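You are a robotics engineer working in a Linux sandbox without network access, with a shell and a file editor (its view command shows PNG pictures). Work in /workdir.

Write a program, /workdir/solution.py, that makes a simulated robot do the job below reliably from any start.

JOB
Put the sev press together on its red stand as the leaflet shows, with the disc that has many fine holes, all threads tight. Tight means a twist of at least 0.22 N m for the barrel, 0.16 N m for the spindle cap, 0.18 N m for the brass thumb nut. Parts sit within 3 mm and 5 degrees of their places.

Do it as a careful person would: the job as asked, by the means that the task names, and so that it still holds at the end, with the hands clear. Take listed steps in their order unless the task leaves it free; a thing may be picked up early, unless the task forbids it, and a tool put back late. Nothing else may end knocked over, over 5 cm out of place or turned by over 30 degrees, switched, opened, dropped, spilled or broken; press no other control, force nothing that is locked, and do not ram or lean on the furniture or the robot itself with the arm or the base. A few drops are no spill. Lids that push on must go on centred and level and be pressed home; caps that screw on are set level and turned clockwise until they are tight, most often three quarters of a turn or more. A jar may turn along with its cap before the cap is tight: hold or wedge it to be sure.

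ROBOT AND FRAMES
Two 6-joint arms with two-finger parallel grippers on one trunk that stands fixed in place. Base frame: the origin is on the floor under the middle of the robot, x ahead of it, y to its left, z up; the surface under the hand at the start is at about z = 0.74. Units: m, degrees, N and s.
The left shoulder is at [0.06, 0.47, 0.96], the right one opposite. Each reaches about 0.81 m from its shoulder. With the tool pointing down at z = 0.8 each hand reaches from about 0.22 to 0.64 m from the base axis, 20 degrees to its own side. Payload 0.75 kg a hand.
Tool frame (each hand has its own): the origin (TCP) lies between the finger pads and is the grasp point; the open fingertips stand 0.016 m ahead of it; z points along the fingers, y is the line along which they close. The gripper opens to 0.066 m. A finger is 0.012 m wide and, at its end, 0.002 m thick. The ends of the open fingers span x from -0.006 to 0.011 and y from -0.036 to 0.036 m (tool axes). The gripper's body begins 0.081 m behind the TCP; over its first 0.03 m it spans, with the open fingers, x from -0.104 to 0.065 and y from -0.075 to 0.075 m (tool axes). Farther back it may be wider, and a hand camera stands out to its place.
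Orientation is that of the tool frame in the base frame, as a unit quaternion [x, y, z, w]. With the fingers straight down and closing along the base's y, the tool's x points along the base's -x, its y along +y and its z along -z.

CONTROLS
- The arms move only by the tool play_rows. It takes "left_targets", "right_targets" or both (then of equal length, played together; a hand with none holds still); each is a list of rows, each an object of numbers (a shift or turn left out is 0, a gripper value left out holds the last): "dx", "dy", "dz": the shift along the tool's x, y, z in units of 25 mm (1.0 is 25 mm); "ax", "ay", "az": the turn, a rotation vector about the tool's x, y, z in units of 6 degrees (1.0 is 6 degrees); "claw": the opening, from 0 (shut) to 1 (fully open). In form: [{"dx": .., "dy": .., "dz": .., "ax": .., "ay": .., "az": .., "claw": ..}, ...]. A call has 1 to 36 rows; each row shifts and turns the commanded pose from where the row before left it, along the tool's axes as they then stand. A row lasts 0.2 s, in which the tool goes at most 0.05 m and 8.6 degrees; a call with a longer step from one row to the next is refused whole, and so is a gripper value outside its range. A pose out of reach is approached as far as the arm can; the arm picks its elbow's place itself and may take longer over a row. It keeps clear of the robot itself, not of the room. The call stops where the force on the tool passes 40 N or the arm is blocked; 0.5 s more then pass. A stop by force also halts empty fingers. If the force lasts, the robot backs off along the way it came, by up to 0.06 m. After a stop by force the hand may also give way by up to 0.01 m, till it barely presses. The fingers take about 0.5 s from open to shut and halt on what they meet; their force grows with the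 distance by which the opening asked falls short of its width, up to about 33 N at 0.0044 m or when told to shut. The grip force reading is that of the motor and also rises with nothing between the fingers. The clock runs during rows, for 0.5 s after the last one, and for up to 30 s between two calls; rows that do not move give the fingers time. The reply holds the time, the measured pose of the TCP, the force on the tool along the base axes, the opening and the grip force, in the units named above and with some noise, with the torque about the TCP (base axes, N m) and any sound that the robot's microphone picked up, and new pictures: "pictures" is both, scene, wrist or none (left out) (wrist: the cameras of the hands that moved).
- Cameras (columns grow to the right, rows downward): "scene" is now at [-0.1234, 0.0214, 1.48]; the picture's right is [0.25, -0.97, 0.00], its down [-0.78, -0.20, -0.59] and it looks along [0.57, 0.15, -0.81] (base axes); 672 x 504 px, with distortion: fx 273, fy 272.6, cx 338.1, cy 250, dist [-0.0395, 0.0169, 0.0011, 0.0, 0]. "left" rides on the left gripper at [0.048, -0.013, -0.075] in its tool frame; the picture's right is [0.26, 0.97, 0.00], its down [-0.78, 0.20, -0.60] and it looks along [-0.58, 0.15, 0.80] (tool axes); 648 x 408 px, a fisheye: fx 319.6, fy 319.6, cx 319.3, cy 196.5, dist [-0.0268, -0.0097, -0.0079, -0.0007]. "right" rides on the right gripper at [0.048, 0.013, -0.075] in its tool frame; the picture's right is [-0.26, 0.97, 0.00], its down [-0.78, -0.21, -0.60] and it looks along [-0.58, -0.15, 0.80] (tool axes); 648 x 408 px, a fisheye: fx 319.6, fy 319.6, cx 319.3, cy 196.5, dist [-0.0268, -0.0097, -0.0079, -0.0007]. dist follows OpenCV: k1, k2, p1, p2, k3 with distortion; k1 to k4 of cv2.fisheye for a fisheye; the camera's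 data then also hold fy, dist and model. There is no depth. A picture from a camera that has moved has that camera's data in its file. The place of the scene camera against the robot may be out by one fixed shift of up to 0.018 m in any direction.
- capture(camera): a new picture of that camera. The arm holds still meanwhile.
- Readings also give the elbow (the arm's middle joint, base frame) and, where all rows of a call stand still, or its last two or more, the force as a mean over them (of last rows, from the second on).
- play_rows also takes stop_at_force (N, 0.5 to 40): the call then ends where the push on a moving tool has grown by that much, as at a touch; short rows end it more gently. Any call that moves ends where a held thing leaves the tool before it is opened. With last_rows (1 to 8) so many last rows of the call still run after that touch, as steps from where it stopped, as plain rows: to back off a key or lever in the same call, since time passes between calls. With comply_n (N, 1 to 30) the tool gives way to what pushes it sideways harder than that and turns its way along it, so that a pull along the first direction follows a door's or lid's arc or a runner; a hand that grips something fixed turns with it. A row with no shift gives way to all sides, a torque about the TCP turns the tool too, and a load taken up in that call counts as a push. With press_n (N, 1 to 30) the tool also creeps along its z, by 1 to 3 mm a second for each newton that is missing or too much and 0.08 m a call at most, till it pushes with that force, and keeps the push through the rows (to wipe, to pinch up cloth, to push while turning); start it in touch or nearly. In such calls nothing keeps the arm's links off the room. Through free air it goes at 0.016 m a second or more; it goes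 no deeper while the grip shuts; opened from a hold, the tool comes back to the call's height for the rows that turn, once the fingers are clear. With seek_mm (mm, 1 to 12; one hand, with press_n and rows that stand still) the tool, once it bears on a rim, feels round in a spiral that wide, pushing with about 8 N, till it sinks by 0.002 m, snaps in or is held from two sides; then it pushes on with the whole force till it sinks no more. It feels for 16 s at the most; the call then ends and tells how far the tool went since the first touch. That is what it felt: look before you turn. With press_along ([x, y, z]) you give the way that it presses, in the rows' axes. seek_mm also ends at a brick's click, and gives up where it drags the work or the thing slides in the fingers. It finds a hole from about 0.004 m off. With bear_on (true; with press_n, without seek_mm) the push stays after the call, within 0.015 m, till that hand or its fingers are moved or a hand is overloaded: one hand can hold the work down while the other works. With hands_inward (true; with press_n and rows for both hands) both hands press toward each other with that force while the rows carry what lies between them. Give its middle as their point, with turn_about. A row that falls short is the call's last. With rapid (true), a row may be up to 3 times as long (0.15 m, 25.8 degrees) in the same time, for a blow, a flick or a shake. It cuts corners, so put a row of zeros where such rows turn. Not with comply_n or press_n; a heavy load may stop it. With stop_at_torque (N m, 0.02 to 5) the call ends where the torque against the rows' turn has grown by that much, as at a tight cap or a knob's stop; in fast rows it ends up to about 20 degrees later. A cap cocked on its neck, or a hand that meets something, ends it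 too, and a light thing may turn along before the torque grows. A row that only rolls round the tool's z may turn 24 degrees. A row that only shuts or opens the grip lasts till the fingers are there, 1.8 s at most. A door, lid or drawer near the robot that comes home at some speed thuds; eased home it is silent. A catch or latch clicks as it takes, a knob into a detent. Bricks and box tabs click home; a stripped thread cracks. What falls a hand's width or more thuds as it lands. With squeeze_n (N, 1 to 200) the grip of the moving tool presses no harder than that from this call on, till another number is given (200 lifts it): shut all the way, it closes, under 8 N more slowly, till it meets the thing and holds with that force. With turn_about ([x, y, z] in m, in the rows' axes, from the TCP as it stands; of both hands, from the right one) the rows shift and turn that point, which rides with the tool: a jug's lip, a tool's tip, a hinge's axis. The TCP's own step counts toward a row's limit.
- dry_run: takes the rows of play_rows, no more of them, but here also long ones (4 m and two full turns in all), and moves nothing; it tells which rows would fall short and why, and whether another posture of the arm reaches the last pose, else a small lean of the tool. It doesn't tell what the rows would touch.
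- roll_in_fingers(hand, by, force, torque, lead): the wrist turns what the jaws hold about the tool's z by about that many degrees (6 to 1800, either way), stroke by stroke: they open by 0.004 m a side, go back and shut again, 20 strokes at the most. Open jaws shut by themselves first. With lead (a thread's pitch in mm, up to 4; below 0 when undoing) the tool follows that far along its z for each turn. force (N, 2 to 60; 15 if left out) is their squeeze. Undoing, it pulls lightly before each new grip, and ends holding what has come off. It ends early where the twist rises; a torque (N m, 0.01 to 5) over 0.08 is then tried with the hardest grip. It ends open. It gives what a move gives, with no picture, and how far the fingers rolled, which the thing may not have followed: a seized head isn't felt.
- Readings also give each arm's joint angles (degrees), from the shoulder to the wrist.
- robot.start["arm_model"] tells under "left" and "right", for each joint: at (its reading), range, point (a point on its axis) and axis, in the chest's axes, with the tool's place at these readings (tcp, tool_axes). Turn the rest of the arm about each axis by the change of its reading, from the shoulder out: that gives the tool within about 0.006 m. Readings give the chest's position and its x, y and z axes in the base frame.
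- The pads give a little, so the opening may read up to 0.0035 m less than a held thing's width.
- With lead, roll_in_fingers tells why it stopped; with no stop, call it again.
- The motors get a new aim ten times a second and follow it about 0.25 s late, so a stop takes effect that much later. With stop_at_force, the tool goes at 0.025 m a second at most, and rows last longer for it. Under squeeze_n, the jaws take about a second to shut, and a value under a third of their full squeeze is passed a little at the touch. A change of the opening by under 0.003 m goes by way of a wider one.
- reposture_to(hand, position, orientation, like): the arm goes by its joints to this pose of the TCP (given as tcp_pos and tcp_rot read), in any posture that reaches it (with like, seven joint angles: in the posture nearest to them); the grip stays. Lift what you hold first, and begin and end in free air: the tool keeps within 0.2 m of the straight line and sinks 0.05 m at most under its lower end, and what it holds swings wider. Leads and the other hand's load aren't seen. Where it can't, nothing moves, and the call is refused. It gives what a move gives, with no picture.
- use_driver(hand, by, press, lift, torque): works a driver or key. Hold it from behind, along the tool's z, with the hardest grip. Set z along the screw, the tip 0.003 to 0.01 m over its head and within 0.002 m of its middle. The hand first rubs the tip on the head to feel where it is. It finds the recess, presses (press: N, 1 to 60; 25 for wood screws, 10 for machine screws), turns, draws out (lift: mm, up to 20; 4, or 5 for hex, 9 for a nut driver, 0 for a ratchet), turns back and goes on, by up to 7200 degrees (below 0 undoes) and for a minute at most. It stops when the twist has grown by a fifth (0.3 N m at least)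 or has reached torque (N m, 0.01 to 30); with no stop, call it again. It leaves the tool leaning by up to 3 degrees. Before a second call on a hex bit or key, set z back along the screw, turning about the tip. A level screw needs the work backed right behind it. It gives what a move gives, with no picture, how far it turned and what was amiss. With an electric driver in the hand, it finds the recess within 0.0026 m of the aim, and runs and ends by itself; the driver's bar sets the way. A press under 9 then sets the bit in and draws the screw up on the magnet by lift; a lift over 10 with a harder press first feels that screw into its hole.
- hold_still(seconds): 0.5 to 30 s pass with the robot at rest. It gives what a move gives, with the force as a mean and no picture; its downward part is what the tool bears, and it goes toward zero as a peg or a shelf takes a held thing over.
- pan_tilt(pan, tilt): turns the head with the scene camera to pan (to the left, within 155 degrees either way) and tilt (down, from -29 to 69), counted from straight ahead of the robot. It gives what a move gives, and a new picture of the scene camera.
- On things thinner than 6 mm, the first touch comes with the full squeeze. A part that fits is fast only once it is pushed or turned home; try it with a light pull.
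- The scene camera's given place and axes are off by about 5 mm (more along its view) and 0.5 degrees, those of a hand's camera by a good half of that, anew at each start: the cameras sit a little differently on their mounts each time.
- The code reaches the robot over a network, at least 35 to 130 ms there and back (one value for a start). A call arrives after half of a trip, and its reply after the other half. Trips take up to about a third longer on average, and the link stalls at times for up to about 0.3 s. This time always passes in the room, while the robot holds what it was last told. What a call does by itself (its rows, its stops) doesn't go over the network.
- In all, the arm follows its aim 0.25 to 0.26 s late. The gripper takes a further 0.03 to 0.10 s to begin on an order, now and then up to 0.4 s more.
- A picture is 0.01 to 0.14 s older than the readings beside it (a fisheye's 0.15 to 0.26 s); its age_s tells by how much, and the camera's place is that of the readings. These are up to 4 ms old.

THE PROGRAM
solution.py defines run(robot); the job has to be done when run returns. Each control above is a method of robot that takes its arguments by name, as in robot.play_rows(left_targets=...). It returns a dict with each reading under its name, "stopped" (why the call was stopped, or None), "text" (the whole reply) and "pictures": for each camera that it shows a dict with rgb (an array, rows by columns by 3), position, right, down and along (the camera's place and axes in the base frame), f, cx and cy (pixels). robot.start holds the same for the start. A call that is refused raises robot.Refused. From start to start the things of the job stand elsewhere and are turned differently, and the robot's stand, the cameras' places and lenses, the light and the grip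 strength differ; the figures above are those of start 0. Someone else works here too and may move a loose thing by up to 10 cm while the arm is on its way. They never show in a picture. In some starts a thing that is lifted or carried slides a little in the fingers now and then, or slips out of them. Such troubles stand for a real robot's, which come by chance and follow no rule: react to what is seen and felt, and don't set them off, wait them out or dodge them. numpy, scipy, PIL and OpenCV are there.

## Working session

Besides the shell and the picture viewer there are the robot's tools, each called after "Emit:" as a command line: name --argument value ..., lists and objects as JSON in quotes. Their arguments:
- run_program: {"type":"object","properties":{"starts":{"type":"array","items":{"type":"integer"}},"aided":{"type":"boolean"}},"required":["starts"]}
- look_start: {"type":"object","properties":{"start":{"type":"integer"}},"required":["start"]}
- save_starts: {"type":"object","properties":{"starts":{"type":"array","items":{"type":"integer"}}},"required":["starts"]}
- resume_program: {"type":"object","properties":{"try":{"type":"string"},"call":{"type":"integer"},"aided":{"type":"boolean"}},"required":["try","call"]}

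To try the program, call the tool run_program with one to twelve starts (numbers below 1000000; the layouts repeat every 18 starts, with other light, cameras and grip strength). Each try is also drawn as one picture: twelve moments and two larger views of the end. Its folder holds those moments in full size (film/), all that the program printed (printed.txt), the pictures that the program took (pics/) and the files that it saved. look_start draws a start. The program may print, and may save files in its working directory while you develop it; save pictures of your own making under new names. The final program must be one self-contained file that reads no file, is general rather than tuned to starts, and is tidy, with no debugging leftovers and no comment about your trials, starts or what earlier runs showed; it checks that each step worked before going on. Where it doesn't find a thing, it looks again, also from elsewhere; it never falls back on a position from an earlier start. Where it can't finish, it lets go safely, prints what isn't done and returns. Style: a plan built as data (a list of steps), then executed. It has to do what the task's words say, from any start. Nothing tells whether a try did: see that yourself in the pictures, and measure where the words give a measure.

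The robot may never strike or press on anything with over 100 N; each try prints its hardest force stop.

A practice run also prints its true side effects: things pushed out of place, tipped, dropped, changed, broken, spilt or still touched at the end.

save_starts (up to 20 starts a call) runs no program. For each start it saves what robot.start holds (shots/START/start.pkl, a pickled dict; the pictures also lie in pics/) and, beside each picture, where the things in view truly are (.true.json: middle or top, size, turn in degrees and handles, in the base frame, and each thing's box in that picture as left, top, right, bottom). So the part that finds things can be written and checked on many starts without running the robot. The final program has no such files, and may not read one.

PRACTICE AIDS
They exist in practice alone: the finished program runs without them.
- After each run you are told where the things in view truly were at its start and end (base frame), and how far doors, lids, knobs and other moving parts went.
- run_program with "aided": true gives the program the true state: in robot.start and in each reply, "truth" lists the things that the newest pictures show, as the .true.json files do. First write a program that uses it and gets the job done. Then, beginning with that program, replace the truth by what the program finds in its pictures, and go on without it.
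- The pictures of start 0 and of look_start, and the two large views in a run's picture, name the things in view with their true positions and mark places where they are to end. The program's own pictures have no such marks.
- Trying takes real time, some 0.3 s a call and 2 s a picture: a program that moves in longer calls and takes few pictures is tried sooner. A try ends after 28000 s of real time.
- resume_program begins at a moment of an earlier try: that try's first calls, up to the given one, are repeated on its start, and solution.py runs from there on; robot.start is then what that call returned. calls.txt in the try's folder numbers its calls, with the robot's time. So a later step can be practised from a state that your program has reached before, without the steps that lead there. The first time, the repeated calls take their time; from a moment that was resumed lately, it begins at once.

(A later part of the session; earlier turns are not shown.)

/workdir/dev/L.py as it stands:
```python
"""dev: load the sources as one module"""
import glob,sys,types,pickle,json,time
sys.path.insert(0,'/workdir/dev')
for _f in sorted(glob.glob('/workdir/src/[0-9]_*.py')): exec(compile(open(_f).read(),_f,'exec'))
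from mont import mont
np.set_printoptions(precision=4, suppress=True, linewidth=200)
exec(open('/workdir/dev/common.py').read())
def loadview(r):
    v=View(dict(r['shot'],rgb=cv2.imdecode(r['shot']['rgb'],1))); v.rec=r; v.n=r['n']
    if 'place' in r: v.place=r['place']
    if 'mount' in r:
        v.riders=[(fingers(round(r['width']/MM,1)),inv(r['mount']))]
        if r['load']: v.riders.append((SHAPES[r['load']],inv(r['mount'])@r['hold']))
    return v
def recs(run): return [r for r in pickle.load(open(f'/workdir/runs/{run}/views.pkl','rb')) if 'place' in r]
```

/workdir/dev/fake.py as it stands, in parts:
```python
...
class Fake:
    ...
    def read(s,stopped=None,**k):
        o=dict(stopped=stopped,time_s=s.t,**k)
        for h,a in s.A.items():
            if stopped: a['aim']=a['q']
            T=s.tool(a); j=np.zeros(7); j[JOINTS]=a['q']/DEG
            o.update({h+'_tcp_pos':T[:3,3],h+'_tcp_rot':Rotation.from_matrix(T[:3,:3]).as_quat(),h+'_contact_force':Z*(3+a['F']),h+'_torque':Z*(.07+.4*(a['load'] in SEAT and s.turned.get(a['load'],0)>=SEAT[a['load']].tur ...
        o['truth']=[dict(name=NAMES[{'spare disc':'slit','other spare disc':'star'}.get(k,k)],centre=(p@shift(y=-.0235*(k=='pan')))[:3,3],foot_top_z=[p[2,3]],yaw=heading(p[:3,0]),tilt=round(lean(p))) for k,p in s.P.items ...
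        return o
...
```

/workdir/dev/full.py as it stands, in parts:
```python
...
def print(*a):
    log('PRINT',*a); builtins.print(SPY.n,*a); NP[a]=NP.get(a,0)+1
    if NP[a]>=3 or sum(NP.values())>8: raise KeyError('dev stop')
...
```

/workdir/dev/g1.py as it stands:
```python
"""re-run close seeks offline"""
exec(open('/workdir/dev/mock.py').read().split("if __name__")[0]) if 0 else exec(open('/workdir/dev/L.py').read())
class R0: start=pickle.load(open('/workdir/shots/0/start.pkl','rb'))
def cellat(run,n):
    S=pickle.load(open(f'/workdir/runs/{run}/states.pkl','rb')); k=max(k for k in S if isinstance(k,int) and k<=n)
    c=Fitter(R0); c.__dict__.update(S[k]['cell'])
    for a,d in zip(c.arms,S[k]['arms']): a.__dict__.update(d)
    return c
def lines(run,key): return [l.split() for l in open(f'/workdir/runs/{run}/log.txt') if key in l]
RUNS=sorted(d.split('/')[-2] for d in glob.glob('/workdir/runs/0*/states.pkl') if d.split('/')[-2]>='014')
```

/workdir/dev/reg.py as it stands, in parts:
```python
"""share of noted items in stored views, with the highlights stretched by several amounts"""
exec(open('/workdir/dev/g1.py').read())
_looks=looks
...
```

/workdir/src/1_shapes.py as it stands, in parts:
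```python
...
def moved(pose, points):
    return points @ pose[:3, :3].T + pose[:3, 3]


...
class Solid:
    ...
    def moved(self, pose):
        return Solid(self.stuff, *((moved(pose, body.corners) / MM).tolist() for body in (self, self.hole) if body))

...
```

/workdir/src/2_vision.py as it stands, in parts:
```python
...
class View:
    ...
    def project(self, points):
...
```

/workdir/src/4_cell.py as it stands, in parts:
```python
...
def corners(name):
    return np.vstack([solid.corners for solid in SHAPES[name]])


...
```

View /tmp/s.png

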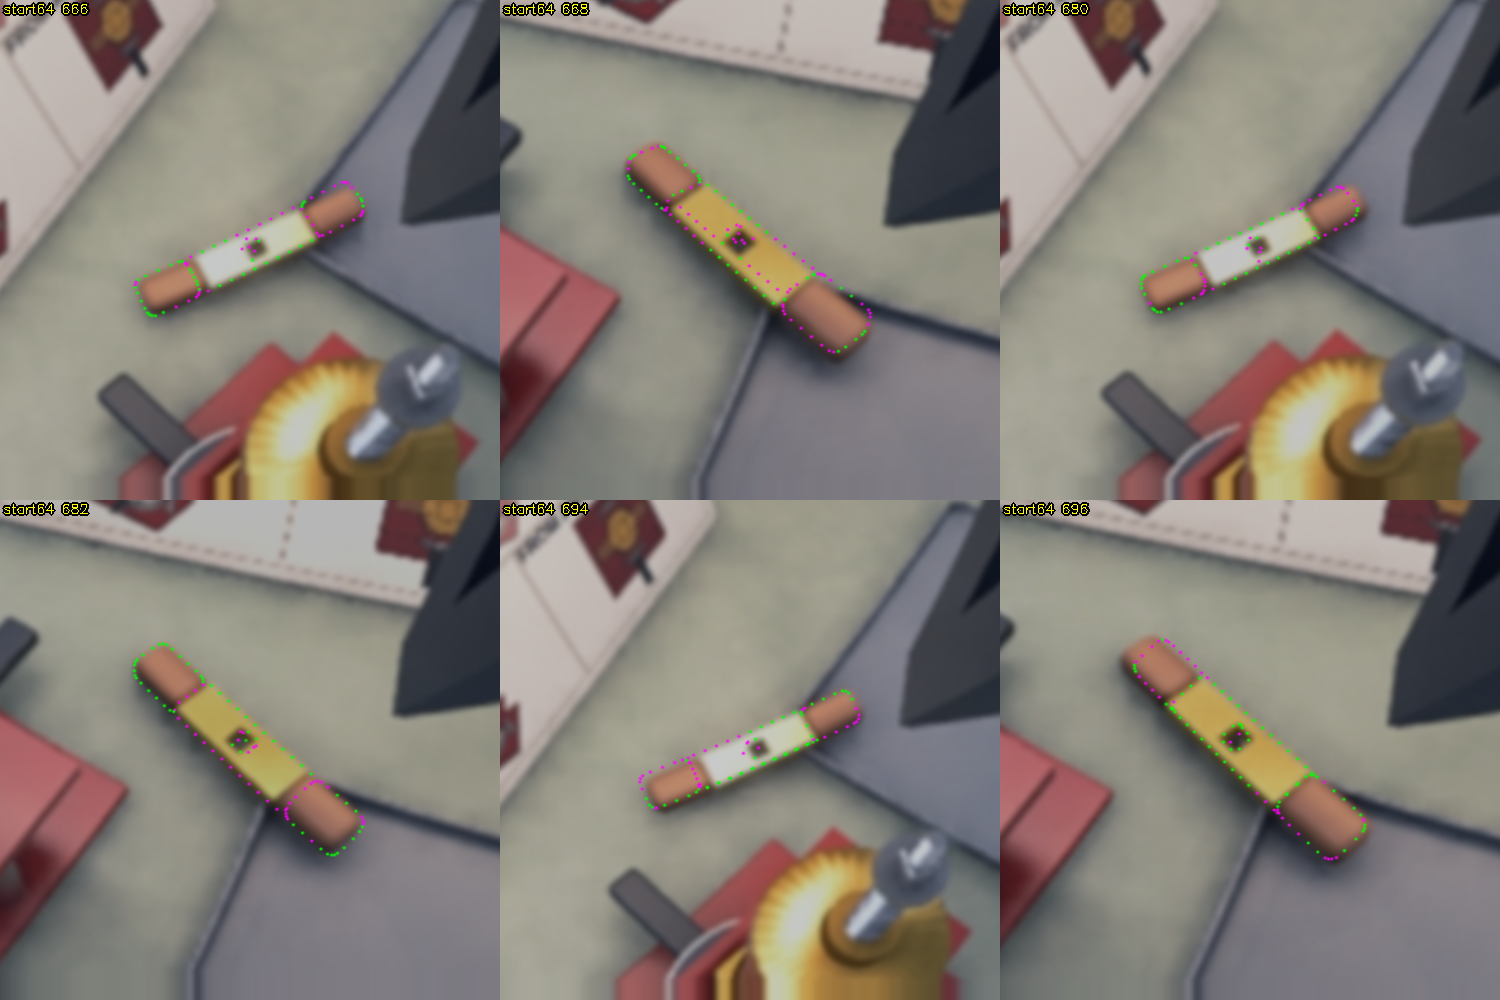

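```bash
cd /workdir && for r in runs/01[4-9]_* runs/02*; do grep -h "seek " $r/log.txt 2>/dev/null | grep -E " t([1-9]|1[0-9]|2[0-9]|3[0-9])\)| l([1-9]|[1-3][0-9])\.[0-9]\) true" | sed "s|^|${r:5} |" | cut -c1-130; done; sed -n 200,291p src/2_vision.py
```

```text
014_start32 59 141s seek handle 11 36 0.71/61 (129.5 197.4 12.8 y-97.8 l9.5) true (130.4 197.5 13.0 y84.0 t0)
014_start32 59 141s seek pan 11 36 0.71/78 (-31.0 -294.7 6.4 y173.1 l2.2) true (-32.7 -294.5 4.0 y-178.0 t0)
014_start33 61 150s seek pan 11 36 0.77/100 (194.2 145.6 5.4 y-22.5 l1.9) true (194.3 144.4 4.0 y-22.0 t0)
015_start23 252 512s seek barrel 2 1 0.54/19 (146.4 -67.4 1.3 y93.9 l1.2) true (148.0 -66.0 4.0 y136.0 t0)
015_start23 410 858s seek barrel 2 1 0.76/30 (-0.8 -0.4 72.5 y79.5 l5.1) true (-1.0 1.0 72.0 y161.0 t8)
015_start32 59 138s seek handle 11 36 0.71/60 (133.4 195.7 10.4 y-96.0 l3.8) true (130.4 197.5 13.0 y84.0 t0)
015_start32 59 138s seek pan 11 36 0.73/72 (-31.2 -294.5 6.6 y-124.3 l2.4) true (-32.7 -294.5 4.0 y-178.0 t0)
015_start32 482 920s seek piston 2 1 0.48/7 (-180.6 39.6 40.3 y177.2 l5.5) true (0.0 0.0 72.0 y-71.0 t0)
015_start32 562 1088s seek piston 11 36 0.63/19 (-205.8 -113.4 18.1 y177.9 l7.2) true (0.0 0.0 72.0 y-71.0 t0)
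016_start38 59 145s seek handle 11 36 0.70/65 (314.6 -88.7 5.1 y-107.9 l0.0) true (313.4 -92.1 4.0 y72.0 t5)
016_start38 211 445s seek barrel 2 1 0.55/21 (107.0 -140.0 -2.2 y96.9 l4.4) true (104.2 -146.5 0.0 y-127.0 t0)
016_start42 420 792s seek cap 2 1 0.45/9 (163.1 -101.4 0.5 y112.0 l0.0) true (160.3 -114.1 -3.0 y-59.0 t13)
016_start42 420 792s seek cap 2 9 0.45/9 (163.1 -101.4 0.5 y112.0 l0.0) true (160.3 -114.1 -3.0 y-59.0 t13)
016_start42 444 849s seek cap 11 36 0.81/60 (164.9 -104.7 5.8 y118.6 l12.6) true (160.3 -114.1 -3.0 y-59.0 t13)
016_start42 448 862s seek cap 2 1 0.48/15 (167.5 -103.6 1.1 y118.8 l0.0) true (160.3 -114.1 -3.0 y-59.0 t13)
016_start42 448 862s seek cap 2 9 0.43/6 (162.1 -101.5 0.5 y115.0 l0.0) true (160.3 -114.1 -3.0 y-59.0 t13)
016_start42 452 877s seek cap 2 1 0.52/19 (164.3 -104.2 6.0 y126.7 l7.2) true (160.3 -114.1 -3.0 y-59.0 t13)
016_start42 452 877s seek cap 2 9 0.41/2 (169.2 -105.5 0.8 y123.4 l0.0) true (160.3 -114.1 -3.0 y-59.0 t13)
016_start42 476 934s seek cap 11 36 0.81/60 (165.1 -104.6 5.8 y118.1 l12.5) true (160.3 -114.1 -3.0 y-59.0 t13)
016_start42 480 947s seek cap 2 1 0.48/14 (168.3 -104.0 0.4 y114.2 l0.0) true (160.3 -114.1 -3.0 y-59.0 t13)
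016_start42 480 947s seek cap 2 9 0.47/12 (168.2 -104.2 0.8 y112.9 l0.0) true (160.3 -114.1 -3.0 y-59.0 t13)
016_start42 490 977s seek cap 2 1 0.44/8 (163.7 -101.7 1.2 y118.7 l0.0) true (160.3 -114.1 -3.0 y-59.0 t13)
016_start42 490 977s seek cap 2 9 0.50/17 (163.8 -103.8 7.1 y134.0 l5.2) true (160.3 -114.1 -3.0 y-59.0 t13)
016_start42 494 991s seek cap 2 1 0.49/16 (163.3 -100.9 0.5 y111.3 l0.0) true (160.3 -114.1 -3.0 y-59.0 t13)
016_start42 494 991s seek cap 2 9 0.49/16 (163.3 -100.9 0.5 y111.3 l0.0) true (160.3 -114.1 -3.0 y-59.0 t13)
016_start42 498 1006s seek cap 2 1 0.43/5 (167.7 -103.5 0.6 y114.1 l0.0) true (160.3 -114.1 -3.0 y-59.0 t13)
016_start42 498 1006s seek cap 2 9 0.79/59 (165.6 -104.1 5.7 y117.5 l12.4) true (160.3 -114.1 -3.0 y-59.0 t13)
016_start42 502 1022s seek cap 2 1 0.44/8 (169.3 -104.4 0.4 y119.3 l0.0) true (160.3 -114.1 -3.0 y-59.0 t13)
016_start42 502 1022s seek cap 2 9 0.46/10 (169.2 -104.5 0.6 y119.6 l0.0) true (160.3 -114.1 -3.0 y-59.0 t13)
016_start42 512 1051s seek cap 2 1 0.45/10 (167.4 -103.5 0.3 y123.7 l0.0) true (160.3 -114.1 -3.0 y-59.0 t13)
016_start42 512 1051s seek cap 2 9 0.44/8 (167.3 -103.7 0.7 y110.5 l0.0) true (160.3 -114.1 -3.0 y-59.0 t13)
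016_start42 536 1108s seek cap 11 36 0.80/59 (165.2 -104.3 5.5 y124.4 l12.7) true (160.3 -114.1 -3.0 y-59.0 t13)
016_start42 540 1122s seek cap 2 1 0.51/12 (157.7 -113.6 31.2 y138.2 l127.7) true (160.3 -114.1 -3.0 y-59.0 t13)
016_start42 540 1122s seek cap 2 9 0.41/2 (168.9 -104.7 0.5 y120.8 l0.0) true (160.3 -114.1 -3.0 y-59.0 t13)
016_start42 564 1178s seek cap 11 36 0.82/63 (165.4 -104.2 5.7 y122.2 l12.7) true (160.3 -114.1 -3.0 y-59.0 t13)
016_start42 568 1190s seek cap 2 1 0.48/14 (163.4 -100.8 0.5 y114.0 l0.0) true (160.3 -114.1 -3.0 y-59.0 t13)
016_start42 568 1190s seek cap 2 9 0.48/14 (168.4 -104.0 0.6 y113.1 l0.0) true (160.3 -114.1 -3.0 y-59.0 t13)
016_start42 572 1205s seek cap 2 1 0.45/8 (167.3 -104.0 0.4 y128.8 l0.0) true (160.3 -114.1 -3.0 y-59.0 t13)
016_start42 572 1205s seek cap 2 9 0.44/8 (167.3 -104.1 0.5 y109.3 l0.0) true (160.3 -114.1 -3.0 y-59.0 t13)
016_start48 61 150s seek handle 11 36 0.69/19 (362.4 -115.5 3.1 y159.6 l0.0) true (361.6 -116.2 4.0 y159.0 t5)
016_start48 130 311s seek ring 2 9 0.64/43 (60.3 -166.8 -3.0 y102.3 l1.8) true (58.8 -167.2 0.0 y-79.0 t0)
016_start49 63 156s seek ring 11 36 0.66/60 (14.8 -179.6 6.4 y13.1 l2.3) true (13.7 -180.9 4.0 y-107.0 t0)
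016_start52 61 153s seek nut 11 36 0.78/21 (319.6 289.3 1.4 y116.1 l1.0) true (317.6 291.9 0.0 y-53.0 t0)
017_start43 96 234s seek nut 11 36 0.81/23 (414.6 -89.1 1.3 y99.0 l7.1) true (411.7 -89.9 0.0 y114.0 t0)
017_start50 59 132s seek handle 11 36 0.77/75 (129.9 196.8 11.0 y-97.1 l14.9) true (130.4 197.5 13.0 y84.0 t0)
017_start51 61 144s seek handle 11 36 0.82/53 (-180.8 -106.3 16.4 y49.9 l3.1) true (-176.5 -106.7 13.0 y-130.0 t0)
017_start51 507 1044s seek handle 2 1 0.69/54 (-182.5 -102.0 15.7 y50.4 l3.1) true (-180.2 -105.0 13.0 y-129.0 t0)
018_start38 59 144s seek handle 11 36 0.71/66 (312.0 -90.2 4.4 y-110.1 l0.0) true (313.4 -92.1 4.0 y72.0 t5)
018_start38 59 144s seek pan 11 36 0.66/42 (-316.9 -15.2 8.9 y-111.3 l2.2) true (-316.2 -11.2 4.0 y-111.0 t0)
018_start38 67 196s seek pan 2 1 0.71/83 (-315.6 -13.2 8.3 y-111.3 l2.2) true (-316.2 -11.2 4.0 y-111.0 t0)
018_start38 456 834s seek piston 2 1 0.77/36 (320.4 133.8 -0.5 y87.2 l7.3) true (320.5 133.3 0.0 y-12.0 t0)
018_start38 741 1345s seek handle 2 1 0.75/76 (313.6 -91.9 4.0 y-108.9 l0.0) true (317.0 -86.5 4.0 y74.0 t5)
018_start38 911 1592s seek nut 2 1 0.85/20 (118.7 -126.5 -1.7 y115.9 l9.4) true (118.9 -128.0 0.0 y158.0 t0)
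018_start39 188 394s seek disc 2 1 0.63/6 (-3.5 19.6 68.8 y127.4 l11.8) true (1.1 -4.3 61.0 y-2.0 t33)
018_start39 188 394s seek disc 2 9 0.58/8 (-8.7 22.5 69.9 y134.9 l0.0) true (1.1 -4.3 61.0 y-2.0 t33)
018_start39 192 407s seek disc 2 1 0.42/2 (-7.3 6.5 75.6 y129.1 l17.2) true (1.1 -4.3 61.0 y-2.0 t33)
018_start39 192 407s seek disc 2 9 0.06/-3 (194.7 47.6 28.2 y131.3 l0.0) true (1.1 -4.3 61.0 y-2.0 t33)
018_start39 216 458s seek disc 11 36 0.65/14 (-4.4 4.0 84.0 y115.1 l8.5) true (1.1 -4.3 61.0 y-2.0 t33)
018_start39 216 458s seek disc 11 36 0.00/0 (361.7 -306.3 -739.7 y131.3 l0.0) true (1.1 -4.3 61.0 y-2.0 t33)
018_start39 220 472s seek disc 2 1 0.60/11 (-1.8 3.2 81.5 y111.6 l8.9) true (1.1 -4.3 61.0 y-2.0 t33)
018_start39 243 513s seek disc 2 1 0.60/9 (-1.9 3.1 80.2 y108.8 l13.9) true (1.1 -5.7 61.0 y-3.0 t32)
018_start39 258 545s seek disc 2 1 0.65/10 (-1.7 3.1 79.7 y105.0 l13.9) true (1.1 -5.7 61.0 y-3.0 t32)
018_start39 284 589s seek disc 2 1 0.66/7 (1.7 -1.5 80.1 y108.1 l13.9) true (1.9 -3.6 63.0 y1.0 t27)
018_start39 296 618s seek disc 2 1 0.60/10 (-2.1 3.3 79.9 y95.7 l16.7) true (1.9 -3.6 63.0 y1.0 t27)
018_start40 59 148s seek handle 11 36 0.66/41 (-162.3 -232.6 4.2 y96.9 l0.0) true (-162.9 -235.8 4.0 y99.0 t8)
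018_start40 791 1495s seek handle 2 1 0.84/94 (-160.8 -233.5 9.3 y98.8 l7.2) true (-154.5 -241.4 4.0 y101.0 t8)
018_start47 61 150s seek handle 11 36 0.76/59 (385.6 -55.3 10.6 y-159.1 l29.2) true (386.0 -52.8 0.0 y-160.0 t8)
018_start47 95 251s seek pan 2 1 0.75/87 (-151.1 -53.7 10.5 y93.0 l0.0) true (-152.0 -55.0 3.0 y92.0 t7)
018_start47 143 339s seek pan 2 1 0.66/66 (86.6 -152.7 5.9 y-123.2 l6.7) true (88.2 -149.0 -19.0 y-120.0 t20)
018_start47 694 1317s seek cap 2 1 0.33/-5 (0.6 -2.0 90.7 y100.5 l15.2) true (41.7 -150.0 -27.0 y154.0 t110)
018_start47 718 1375s seek cap 11 36 0.41/1 (-0.9 1.8 71.8 y98.4 l11.4) true (41.7 -150.0 -27.0 y154.0 t110)
018_start47 1018 1893s seek handle 2 1 0.80/85 (380.1 -49.0 4.6 y-159.4 l17.1) true (384.9 -52.0 0.0 y-160.0 t8)
018_start47 1053 1983s seek handle 2 1 0.16/-45 (236.2 -18.6 5.2 y171.2 l0.0) true (326.2 -35.9 4.0 y169.0 t4)
018_start47 1053 1983s seek handle 2 9 0.79/53 (326.9 -32.3 4.8 y171.3 l0.0) true (326.2 -35.9 4.0 y169.0 t4)
018_start47 1057 2004s seek handle 2 1 0.70/59 (326.2 -35.5 7.4 y168.8 l4.7) true (326.2 -35.9 4.0 y169.0 t4)
018_start48 61 148s seek handle 11 36 0.72/25 (362.2 -115.3 3.1 y159.7 l0.0) true (361.6 -116.2 4.0 y159.0 t5)
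018_start52 514 1007s seek cap 2 1 0.68/54 (248.0 73.4 11.7 y-89.1 l12.9) true (255.0 80.3 1.0 y178.0 t13)
019_start14 59 143s seek handle 11 36 0.63/47 (132.8 196.7 10.0 y-95.9 l2.5) true (130.4 197.5 13.0 y84.0 t0)
019_start14 59 143s seek pan 11 36 0.69/66 (-31.1 -294.7 6.1 y-176.8 l2.2) true (-32.7 -294.5 4.0 y-178.0 t0)
019_start14 59 143s seek nut 11 36 0.75/15 (128.5 32.6 -0.0 y174.8 l10.0) true (129.2 33.7 0.0 y176.0 t0)
019_start15 61 145s seek spare disc 11 36 0.49/8 (-99.8 -128.1 19.7 y-36.6 l12.7) true (75.7 152.3 18.0 y-126.0 t0)
019_start15 61 145s seek other spare disc 11 36 0.49/8 (-99.8 -128.1 19.7 y-36.6 l12.7) true (168.4 277.9 18.0 y-126.0 t0)
019_start15 61 145s seek handle 11 36 0.83/56 (-179.9 -107.8 16.5 y50.0 l2.2) true (-176.5 -106.7 13.0 y-130.0 t0)
019_start5 61 149s seek handle 11 36 0.74/62 (295.4 -64.6 4.7 y104.3 l4.8) true (295.0 -64.0 4.0 y-76.0 t0)
020_start55 62 146s seek handle 11 36 0.62/39 (228.9 -109.0 2.9 y71.5 l14.6) true (230.2 -112.7 4.0 y70.0 t0)
020_start62 63 154s seek handle 11 36 0.64/44 (267.2 -17.6 9.2 y-167.2 l0.0) true (263.8 -17.6 11.0 y-167.0 t4)
020_start62 482 913s seek cap 2 1 0.71/56 (179.4 36.5 9.5 y92.1 l12.5) true (176.4 48.4 3.0 y90.0 t12)
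020_start62 614 1171s seek handle 2 1 0.82/87 (260.0 -19.4 4.6 y-167.1 l0.0) true (263.3 -18.9 10.0 y-167.0 t5)
020_start62 771 1369s seek handle 2 1 0.85/81 (-1.1 -0.0 222.4 y-104.4 l11.9) true (0.7 -1.9 212.0 y-104.0 t12)
020_start63 620 1033s seek cap 2 1 0.72/60 (-23.5 195.0 10.7 y-171.8 l11.5) true (-31.7 190.0 4.0 y27.0 t12)
020_start63 796 1390s seek handle 2 1 0.78/52 (113.3 158.0 0.9 y-70.9 l17.1) true (114.8 159.2 0.0 y-70.0 t0)
020_start64 61 150s seek handle 11 36 0.57/27 (-117.7 -121.3 6.8 y-16.7 l17.8) true (-119.2 -116.6 0.0 y171.0 t9)
020_start64 668 1286s seek handle 2 1 0.54/18 (-104.4 -103.9 6.9 y-21.3 l17.8) true (-104.4 -103.5 0.0 y160.0 t7)
020_start64 682 1327s seek handle 2 1 0.57/21 (-105.8 -107.6 -0.1 y-17.2 l0.0) true (-104.4 -103.5 0.0 y160.0 t7)
020_start64 696 1367s seek handle 2 1 0.63/30 (-107.1 -110.3 1.4 y-25.1 l24.7) true (-104.4 -103.5 0.0 y160.0 t7)
020_start67 63 155s seek nut 11 36 0.84/18 (108.6 -106.2 -2.3 y-21.5 l8.1) true (108.6 -103.3 0.0 y150.0 t180)
        free = sample(self.cues(4)["free"], self.project(points) / 4)
        return np.mean(free * ramp(-norm(points - self.place[:3, 3], axis=1), -0.6, -0.1))


def solve(errors, weights, guess, slack, tolerance):
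    """Robust least squares; the unknowns are drawn toward zero as their slack tells."""
    for _ in range(4):
        error = errors(guess)
        slopes = np.stack([(errors(guess + 1e-6 * unit) - error) / 1e-6 for unit in np.eye(len(guess))], 1)
        trust = weights / (1 + (error / tolerance) ** 2) ** 2
        stiffness = slopes.T @ (slopes * trust[:, None]) + np.diag(slack ** -2.0)
        guess = guess - np.linalg.solve(stiffness, slopes.T @ (trust * error) + guess / slack ** 2)
    return guess


def slack(level_mm, height_mm, tilt, yaw):
    return np.array([level_mm * MM, level_mm * MM, height_mm * MM, tilt * DEG, tilt * DEG, yaw * DEG])


def matches(views, shape, pose, reach, others=()):
    outlines = [(view, view.outline(shape, pose, others)) for view in views]
    return [(view, view.match(outline, reach)) for view, outline in outlines if outline]


def fit(views, shape, pose, leeway, reaches=(8, 5, 3, 2), others=()):
    """The pose near the given one at which the shape lies best on the pictures' edges."""
    step = np.zeros(6)
    for reach in reaches:
        found = matches(views, shape, nudged(pose, step), reach, others)
        if found:
            step = solve(lambda x: np.concatenate([view.errors(edges, nudged(pose, x)) for view, edges in found]),
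                         np.concatenate([edges.weights * edges.strengths for _, edges in found]),
                         step, leeway, max(1, reach / 3))
    return nudged(pose, step)


@dataclass
class Sighting:
    """A pose of a shape, the length of outline that should show, and the length that does."""
    pose: np.ndarray
    due: float = 0.0
    seen: float = 0.0

    @property
    def share(self):
        return self.seen / (self.due + 2)

    @property
    def evidence(self):
        return self.seen - 0.4 * self.due


def sighting(views, shape, pose, others=()):
    found = matches(views, shape, pose, 3, others)
    return Sighting(pose, sum(edges.weights.sum() for _, edges in found),
                    sum(edges.weights @ view.hits(edges) for view, edges in found))


def best_turn(views, shape, key, pose, yaws, others=()):
    """The pose turned about its own axis so that one solid of the shape, the key, shows best."""
    rest = shape[:key] + shape[key + 1:]
    return max((pose @ turn(Z, yaw) for yaw in yaws),
               key=lambda turned: sighting(views, [shape[key]], turned, [(rest, turned), *others]).share)


def grid(radius, step):
    side = np.arange(-round(radius / step), round(radius / step) + 1) * step
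    return np.array(list(product(side, side, [0])))


def peaks(views, shape, poses, shifts, step):
    """Each pose at the shift that suits the pictures best, with its merit."""
    for pose in poses:
        merit, shown = sum(view.scan(shape, pose, shifts, step) for view in views)
        merit = merit / (shown + 0.7)
        yield merit.max(), shift(*shifts[merit.argmax()]) @ pose


def likeliest(rated, count):
    """The best poses of those rated, no two of them alike."""
    chosen = []
    for _, pose in sorted(rated, key=lambda peak: -peak[0]):
        if len(chosen) < count and all(np.abs(between(pose, other) / slack(6, 3, 18, 18)).max() > 1 for other in chosen):
            chosen.append(pose)
    return chosen


def search(views, shape, poses, radius, step, leeway, count=4, others=()):
    """The best sighting of the shape within the radius of any of the poses."""
    fits = [fit(views, shape, pose, leeway, others=others)
            for pose in likeliest(peaks(views, shape, poses, grid(radius, step), step), count)]
    return max((sighting(views, shape, pose, others) for pose in fits), key=lambda found: found.share)
```

```bash
cd /workdir && export OPENBLAS_NUM_THREADS=1 && cat > /tmp/t5.py <<'E'
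exec(open('/workdir/dev/g1.py').read())
ims=[]
for run,k in (('020_start55',0),('020_start63',0),('020_start67',0),('018_start38',0)):
    R=[r for r in recs(run) if any(k=='handle' for k,_ in r.get('items',[]))]
    print(run,[(r['n'],r['load']) for r in R])
    held=[r for r in R if r['load']][0]; i=R.index(held) if 0 else [r['n'] for r in R].index(held['n'])
    for r in (R[i-1],R[-1],R[0]):
        v=loadview(r); p=[p for k,p in r['items'] if k=='handle'][0]
        px=v.project(moved(p,corners('handle'))); c=(px.min(0)+px.max(0))/2; s=(px.max(0)-px.min(0)).max()*.55
        M=np.array([[210/s,0,210-c[0]*210/s],[0,210/s,210-c[1]*210/s]])
        ims.append(cv2.warpAffine(np.ascontiguousarray(cv2.imdecode(r['shot']['rgb'],1)[...,::-1]),M,(420,420),flags=cv2.INTER_CUBIC))
cv2.imwrite('/tmp/s.png',np.hstack([np.vstack(ims[i:i+3]) for i in range(0,12,3)]))
E
python3 /tmp/t5.py; sed -n 1,200p src/2_vision.py
```

```text
020_start55 [(649, None), (651, None), (653, None), (655, None), (665, 'handle'), (667, 'handle'), (678, None), (680, None), (682, None), (684, None), (694, 'handle'), (696, 'handle'), (698, 'handle'), (730, None), (732, None), (787, 'nut'), (789, 'nut'), (811, None), (827, None), (840, None), (851, None), (863, None), (875, None), (891, None), (920, None), (936, None), (949, None), (974, None), (976, None), (978, None), (980, None), (1001, None), (1003, None), (1005, None), (1007, None), (1009, None), (1011, None)]
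020_start63 [(741, None), (743, None), (745, None), (747, None), (767, None), (769, None), (771, None), (773, None), (781, 'handle'), (794, None), (796, None), (798, None), (800, None), (821, None), (823, None), (827, None), (829, None), (840, 'handle'), (842, 'handle'), (844, 'handle'), (868, None), (870, None), (922, 'nut'), (924, 'nut'), (948, None), (958, None), (970, None), (981, None), (992, None), (1004, None), (1020, None), (1051, None), (1076, None), (1078, None), (1080, None), (1082, None), (1100, None), (1102, None), (1104, None), (1106, None), (1108, None), (1110, None)]
020_start67 [(579, None), (581, None), (585, None), (587, None), (609, None), (611, None), (615, None), (617, None), (629, 'handle'), (632, 'handle'), (642, None), (644, None), (646, None), (648, None), (656, 'handle'), (658, 'handle'), (660, 'handle'), (682, None), (684, None), (763, 'nut'), (765, 'nut'), (787, None), (803, None), (813, None), (826, None), (837, None), (848, None), (858, None), (892, None), (905, None), (907, None), (909, None), (911, None), (931, None), (933, None), (935, None), (937, None), (939, None), (941, None)]
018_start38 [(739, None), (741, None), (743, None), (745, None), (755, 'handle'), (757, 'handle'), (768, None), (770, None), (772, None), (774, None), (784, 'handle'), (786, 'handle'), (788, 'handle'), (874, None), (876, None), (928, 'nut'), (930, 'nut'), (954, None), (961, None), (969, None), (977, None), (985, None), (996, None), (1007, None), (1018, None), (1032, None), (1040, None), (1058, None), (1064, None), (1074, None), (1084, None), (1092, None), (1099, None), (1105, None), (1112, None), (1123, None), (1150, None), (1166, None), (1183, None), (1185, None)]

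# ---------------------------------------------------------------- pictures

COLOURS = ("red", "brass", "wood", "dark", "green")


def sample(image, pixels):
    grid = pixels.reshape(len(pixels), -1, 2).astype(np.float32)
    return cv2.remap(image, grid, None, cv2.INTER_LINEAR).reshape(pixels.shape[:-1] + image.shape[2:])


def looks(rgb):
    """How much each colour looks like each stuff."""
    red, green, blue = np.moveaxis(np.log(rgb + 12), -1, 0)
    warm, yellow = red - green, green - blue
    glare = ramp(rgb[..., 0], 150, 200)  # bleaches brass
    return {"red": ramp(warm - 1.2 * np.maximum(yellow, 0), 0.12, 0.4),
            "brass": ramp(yellow * (1 + 0.8 * glare), 0.22, 0.5) * ramp(warm, -0.2, 0),
            "wood": ramp(warm, 0.1, 0.25) * ramp(-yellow, -0.7, -0.4) * ramp(yellow, 0, 0.1),
            "green": ramp(-warm, 0.08, 0.4),
            "dark": ramp(-rgb.max(-1), -110, -60),
            "finger": -(red + green) / 3}


def cast(scene, eye, points):
    """Depth and stuff of what is met first on the way from the eye to each point."""
    rays = (points - eye) / norm(points - eye, axis=1)[:, None]
    depths, stuffs = [np.full(len(points), 9.0)], [""]
    for shape, pose in scene:
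        local_eye, local_rays = moved(inv(pose), eye), rays @ pose[:3, :3]
        depths += [solid.depth(local_eye, local_rays) for solid in shape]
        stuffs += [solid.stuff for solid in shape]
    return np.min(depths, 0), np.array(stuffs)[np.argmin(depths, 0)]


@dataclass
class Outline:
    """The edge points of a shape that a view should show, and where it does show them."""
    points: np.ndarray
    pixels: np.ndarray
    normals: np.ndarray
    stuffs: np.ndarray
    flanks: np.ndarray
    weights: np.ndarray
    misses: np.ndarray = None
    strengths: np.ndarray = None

    def rises(self, stuff):
        """+1 where the stuff begins along the normal, -1 where it ends, else 0."""
        return (self.stuffs[1] == stuff) * 1.0 - (self.stuffs[0] == stuff)


class View:
    """A picture, the pose of its camera, and the shapes that ride in front of it."""

    def __init__(self, shot):
        self.place = frame(Rotation.from_matrix(np.c_[shot["right"], shot["down"], shot["along"]]).as_matrix(),
                           shot["position"])
        self.focal = np.array([shot["f"], shot.get("fy", shot["f"])])
        self.centre = np.array([shot["cx"], shot["cy"]])
        self.bend = shot.get("dist", [0] * 5)
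        self.fisheye = shot.get("model") == "fisheye"
        self.read_place, self.arm, self.joints, self.riders, self.maps = self.place, None, None, [], {}
        rgb = shot["rgb"].astype(np.float32)
        gain = 180 / max(float(np.percentile(rgb[::4, ::4], 85)), 1)
        self.rgb, self.white = cv2.GaussianBlur(rgb, (0, 0), 0.7) * gain, 240 * gain

    def valid(self, pixels):
        inside = ((pixels >= 2) & (pixels <= np.array(self.rgb.shape[1::-1]) - 3)).all(-1)
        return inside & (norm(pixels - self.centre, axis=-1) < (0.995 if self.fisheye else 9) * self.focal[0])

    def project(self, points):
        x, y, z = np.moveaxis(moved(inv(self.place), points), -1, 0)
        k = self.bend
        if self.fisheye:
            radius = np.hypot(x, y) + 1e-12
            slant = np.minimum(np.arctan2(radius, z), 1.4)
            square = slant * slant
            gain = slant * (1 + square * (k[0] + square * (k[1] + square * (k[2] + square * k[3])))) / radius
            x, y = x * gain, y * gain
        else:
            x, y = x / np.maximum(z, MM), y / np.maximum(z, MM)
            square = x * x + y * y
            gain = 1 + square * (k[0] + square * (k[1] + square * k[4])) + 2 * (k[2] * y + k[3] * x)
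            x, y = x * gain + k[3] * square, y * gain + k[2] * square
        return np.stack([x, y], -1) * self.focal + self.centre

    def outline(self, shape, pose, others=(), alone=False):
        """The edges of the shape that nothing hides; None if there are hardly any."""
        eye, gap = self.place[:3, 3], 5
        local_eye = moved(inv(pose), eye)
        spacing = gap * norm(local_eye - shape[0].corners.mean(0)) / self.focal[0]
        edges = [body.edges(local_eye, spacing) for solid in shape for body in (solid, solid.hole) if body]
        local, pieces, sharp = (np.concatenate(column) for column in zip(*edges))
        points, pieces = moved(pose, local), pieces @ pose[:3, :3].T
        distance = norm(points - eye, axis=1)
        across = np.cross(points - eye, pieces)
        across *= (distance / self.focal[0] / norm(across, axis=1))[:, None]
        scene = [(shape, pose), *others]
        scene += [(rider, self.place @ at) for rider, at in self.riders if rider is not shape and not alone]
        probes = np.vstack([points + pixels * across for pixels in (0, -0.15, 0.15, -4, 4)])
        depth, stuff = (result.reshape(5, -1) for result in cast(scene, eye, probes))
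        pixels = self.project(points)
        tangents = self.project(points + pieces / 2) - self.project(points - pieces / 2)
        lengths = norm(tangents, axis=1) + 1e-9
        normals = tangents[:, ::-1] * (1, -1) / lengths[:, None]
        normals *= np.sign(((self.project(points + across) - pixels) * normals).sum(1))[:, None]
        border, ledge = stuff[1] != stuff[2], np.abs(depth[1] - depth[2]) > 12 * MM
        shown = (depth[0] > distance - 0.4 * MM) & self.valid(pixels) & (stuff != "unseen").all(0)
        if shape[0].stuff == "finger":
            shown &= border
        else:
            crease = (stuff[3] == stuff[4]) & (np.abs(depth[3] - depth[4]) < 20 * MM)
            shown &= (stuff != "finger").all(0) & (border | crease | ledge)
        if shown.sum() < 8:
            return None
        mirrors = ~sharp & (stuff[1:3] == "brass").any(0)  # a polished flank takes the colour of what is behind it
        weights = np.minimum(lengths / gap, 1) * np.where(border & ~mirrors, 1, np.where(ledge & ~mirrors, 0.6, 0.3))
        return Outline(local[shown], pixels[shown], normals[shown], stuff[1:3, shown], stuff[3:, shown], weights[shown])

    def match(self, outline, reach):
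        """Looks up to reach pixels across the outline for the edges of the picture."""
        steps = np.arange(-reach - 3, reach + 3.01, 0.5)
        line = outline.pixels[:, None] + steps[:, None] * outline.normals[:, None]
        along = outline.normals[:, None, ::-1] * (1.5, -1.5)
        colour = sum(sample(self.rgb, line + side * along) for side in (-1, 0, 1)) / 3
        valid = self.valid(line)
        slope = norm(colour[:, 8:-4] - colour[:, 4:-8], axis=2) / 2 * (valid[:, 12:] & valid[:, :-12])
        agreement, known = np.zeros_like(slope), np.zeros((len(slope), 1))
        for stuff, share in looks(colour).items():
            rises = outline.rises(stuff)[:, None]
            agreement += rises * (share[:, 12:] - share[:, :-12])
            known += np.abs(rises)
        agreement = np.where(known > 0, np.clip(2 * agreement / np.maximum(known, 1), 0.1, 1), 0.5)
        peak = np.pad((slope[:, 1:-1] >= slope[:, :-2]) & (slope[:, 1:-1] > slope[:, 2:]), ((0, 0), (1, 1)))
        merit = peak * agreement * slope / (slope + 12) * np.exp(-0.5 * (steps[6:-6] / reach) ** 2)
        each, best = np.arange(len(slope)), np.clip(merit.argmax(1), 1, slope.shape[1] - 2)
        before, top, after = (slope[each, best + k] for k in (-1, 0, 1))
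        fine = np.clip((before - after) / np.minimum(2 * (before - 2 * top + after), -1e-6), -0.5, 0.5)
        outline.misses = steps[6 + best] + fine / 2
        outline.strengths = merit[each, best] * (top > 2)
        return outline

    def hits(self, outline):
        """For each matched point, from 0 to 1: it lies on an edge, with the right colours on both sides."""
        colour = sample(self.rgb, np.stack([outline.pixels + side * outline.normals for side in (-4, 4)]))
        like = looks(colour)
        brass = np.max([2 * like["brass"], 0.6 * like["dark"], colour.max(2) > self.white], 0)
        right = np.select([outline.flanks == stuff for stuff in ("brass", "dark", "wood", "red")],
                          [brass, 1.4 - 2 * like["green"], 1, 1], 1.5 - 1.5 * like["brass"]).clip(0, 1).prod(0)
        return right * ramp(-np.abs(outline.misses), -2, -0.8) * ramp(outline.strengths, 0.03, 0.15)

    def errors(self, outline, pose):
        """Pixels by which the shape, at this pose, lies off the edges that were matched."""
        return ((self.project(moved(pose, outline.points)) - outline.pixels) * outline.normals).sum(1) - outline.misses

    def free(self):
        """Mask of the pixels that show the room rather than the hand or its load."""
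        mask = self.valid(np.dstack(np.indices(self.rgb.shape[:2])[::-1])).astype(np.float32)
        for shape, at in self.riders:
            for solid in shape:
                rim = self.project(moved(self.place @ at, solid.edges(inv(at)[:3, 3], 10 * MM)[0]))
                cv2.fillConvexPoly(mask, cv2.convexHull(rim.astype(np.int32)), 0)
        return cv2.erode(mask, np.ones((5, 5)))

    def cues(self, size):
        """Maps, size pixels to a cell, of what is free, of the edges' direction and of where each colour begins."""
        if size not in self.maps:
            dx, dy = (cv2.Sobel(self.rgb, -1, *order, scale=0.125) for order in ((1, 0), (0, 1)))
            xx, yy, xy = (dx * dx).sum(2), (dy * dy).sum(2), (dx * dy).sum(2)
            energy = xx + yy + max(25, 10 * np.median(xx + yy))
            shares, free = looks(self.rgb), self.free()
            pairs = {"edge": [(xx - yy) / energy / 3, 2 * xy / energy / 3]}
            for stuff in COLOURS:
                pairs[stuff] = [cv2.Sobel(shares[stuff], -1, *order, scale=0.125) for order in ((1, 0), (0, 1))]
            gain = free[..., None] * (2.5 * (size ** 2 + 2) ** 0.5)
            maps = {"free": free, **{name: np.dstack(pair) * gain for name, pair in pairs.items()}}
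            self.maps[size] = {name: cv2.GaussianBlur(layer, (0, 0), size)[::size, ::size].copy()
                               for name, layer in maps.items()}
        return self.maps[size]

    def scan(self, shape, pose, shifts, step):
        """How well the shape suits the picture at many shifts, which lie step apart, and how much of it shows."""
        outline = self.outline(shape, pose, alone=True)
        if not outline:
            return np.zeros((2, len(shifts)))
        size = 2 if step * self.focal[0] < 6 * norm(pose[:3, 3] - self.place[:3, 3]) else 4
        total = np.cumsum(outline.weights / ((outline.normals @ outline.normals.T) ** 4 @ outline.weights))
        some = np.searchsorted(total, (np.arange(50) + 0.5) / 50 * total[-1])
        cells = self.project(moved(pose, outline.points[some]) + shifts[:, None]) / size
        x, y = outline.normals[some].T
        wanted = {"edge": np.c_[x * x - y * y, 2 * x * y]}
        wanted.update({stuff: np.c_[x, y] * outline.rises(stuff)[some, None] for stuff in COLOURS})
        merit = sum(np.einsum("spc,pc->s", sample(self.cues(size)[name], cells), cue)
                    for name, cue in wanted.items() if cue.any())
        return np.array([merit / len(some), sample(self.cues(size)["free"], cells).mean(1)])

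    def sight(self, points):
        """How well the view shows the points: 0 if not at all, and the more the nearer they are."""
        free = sample(self.cues(4)["free"], self.project(points) / 4)
```

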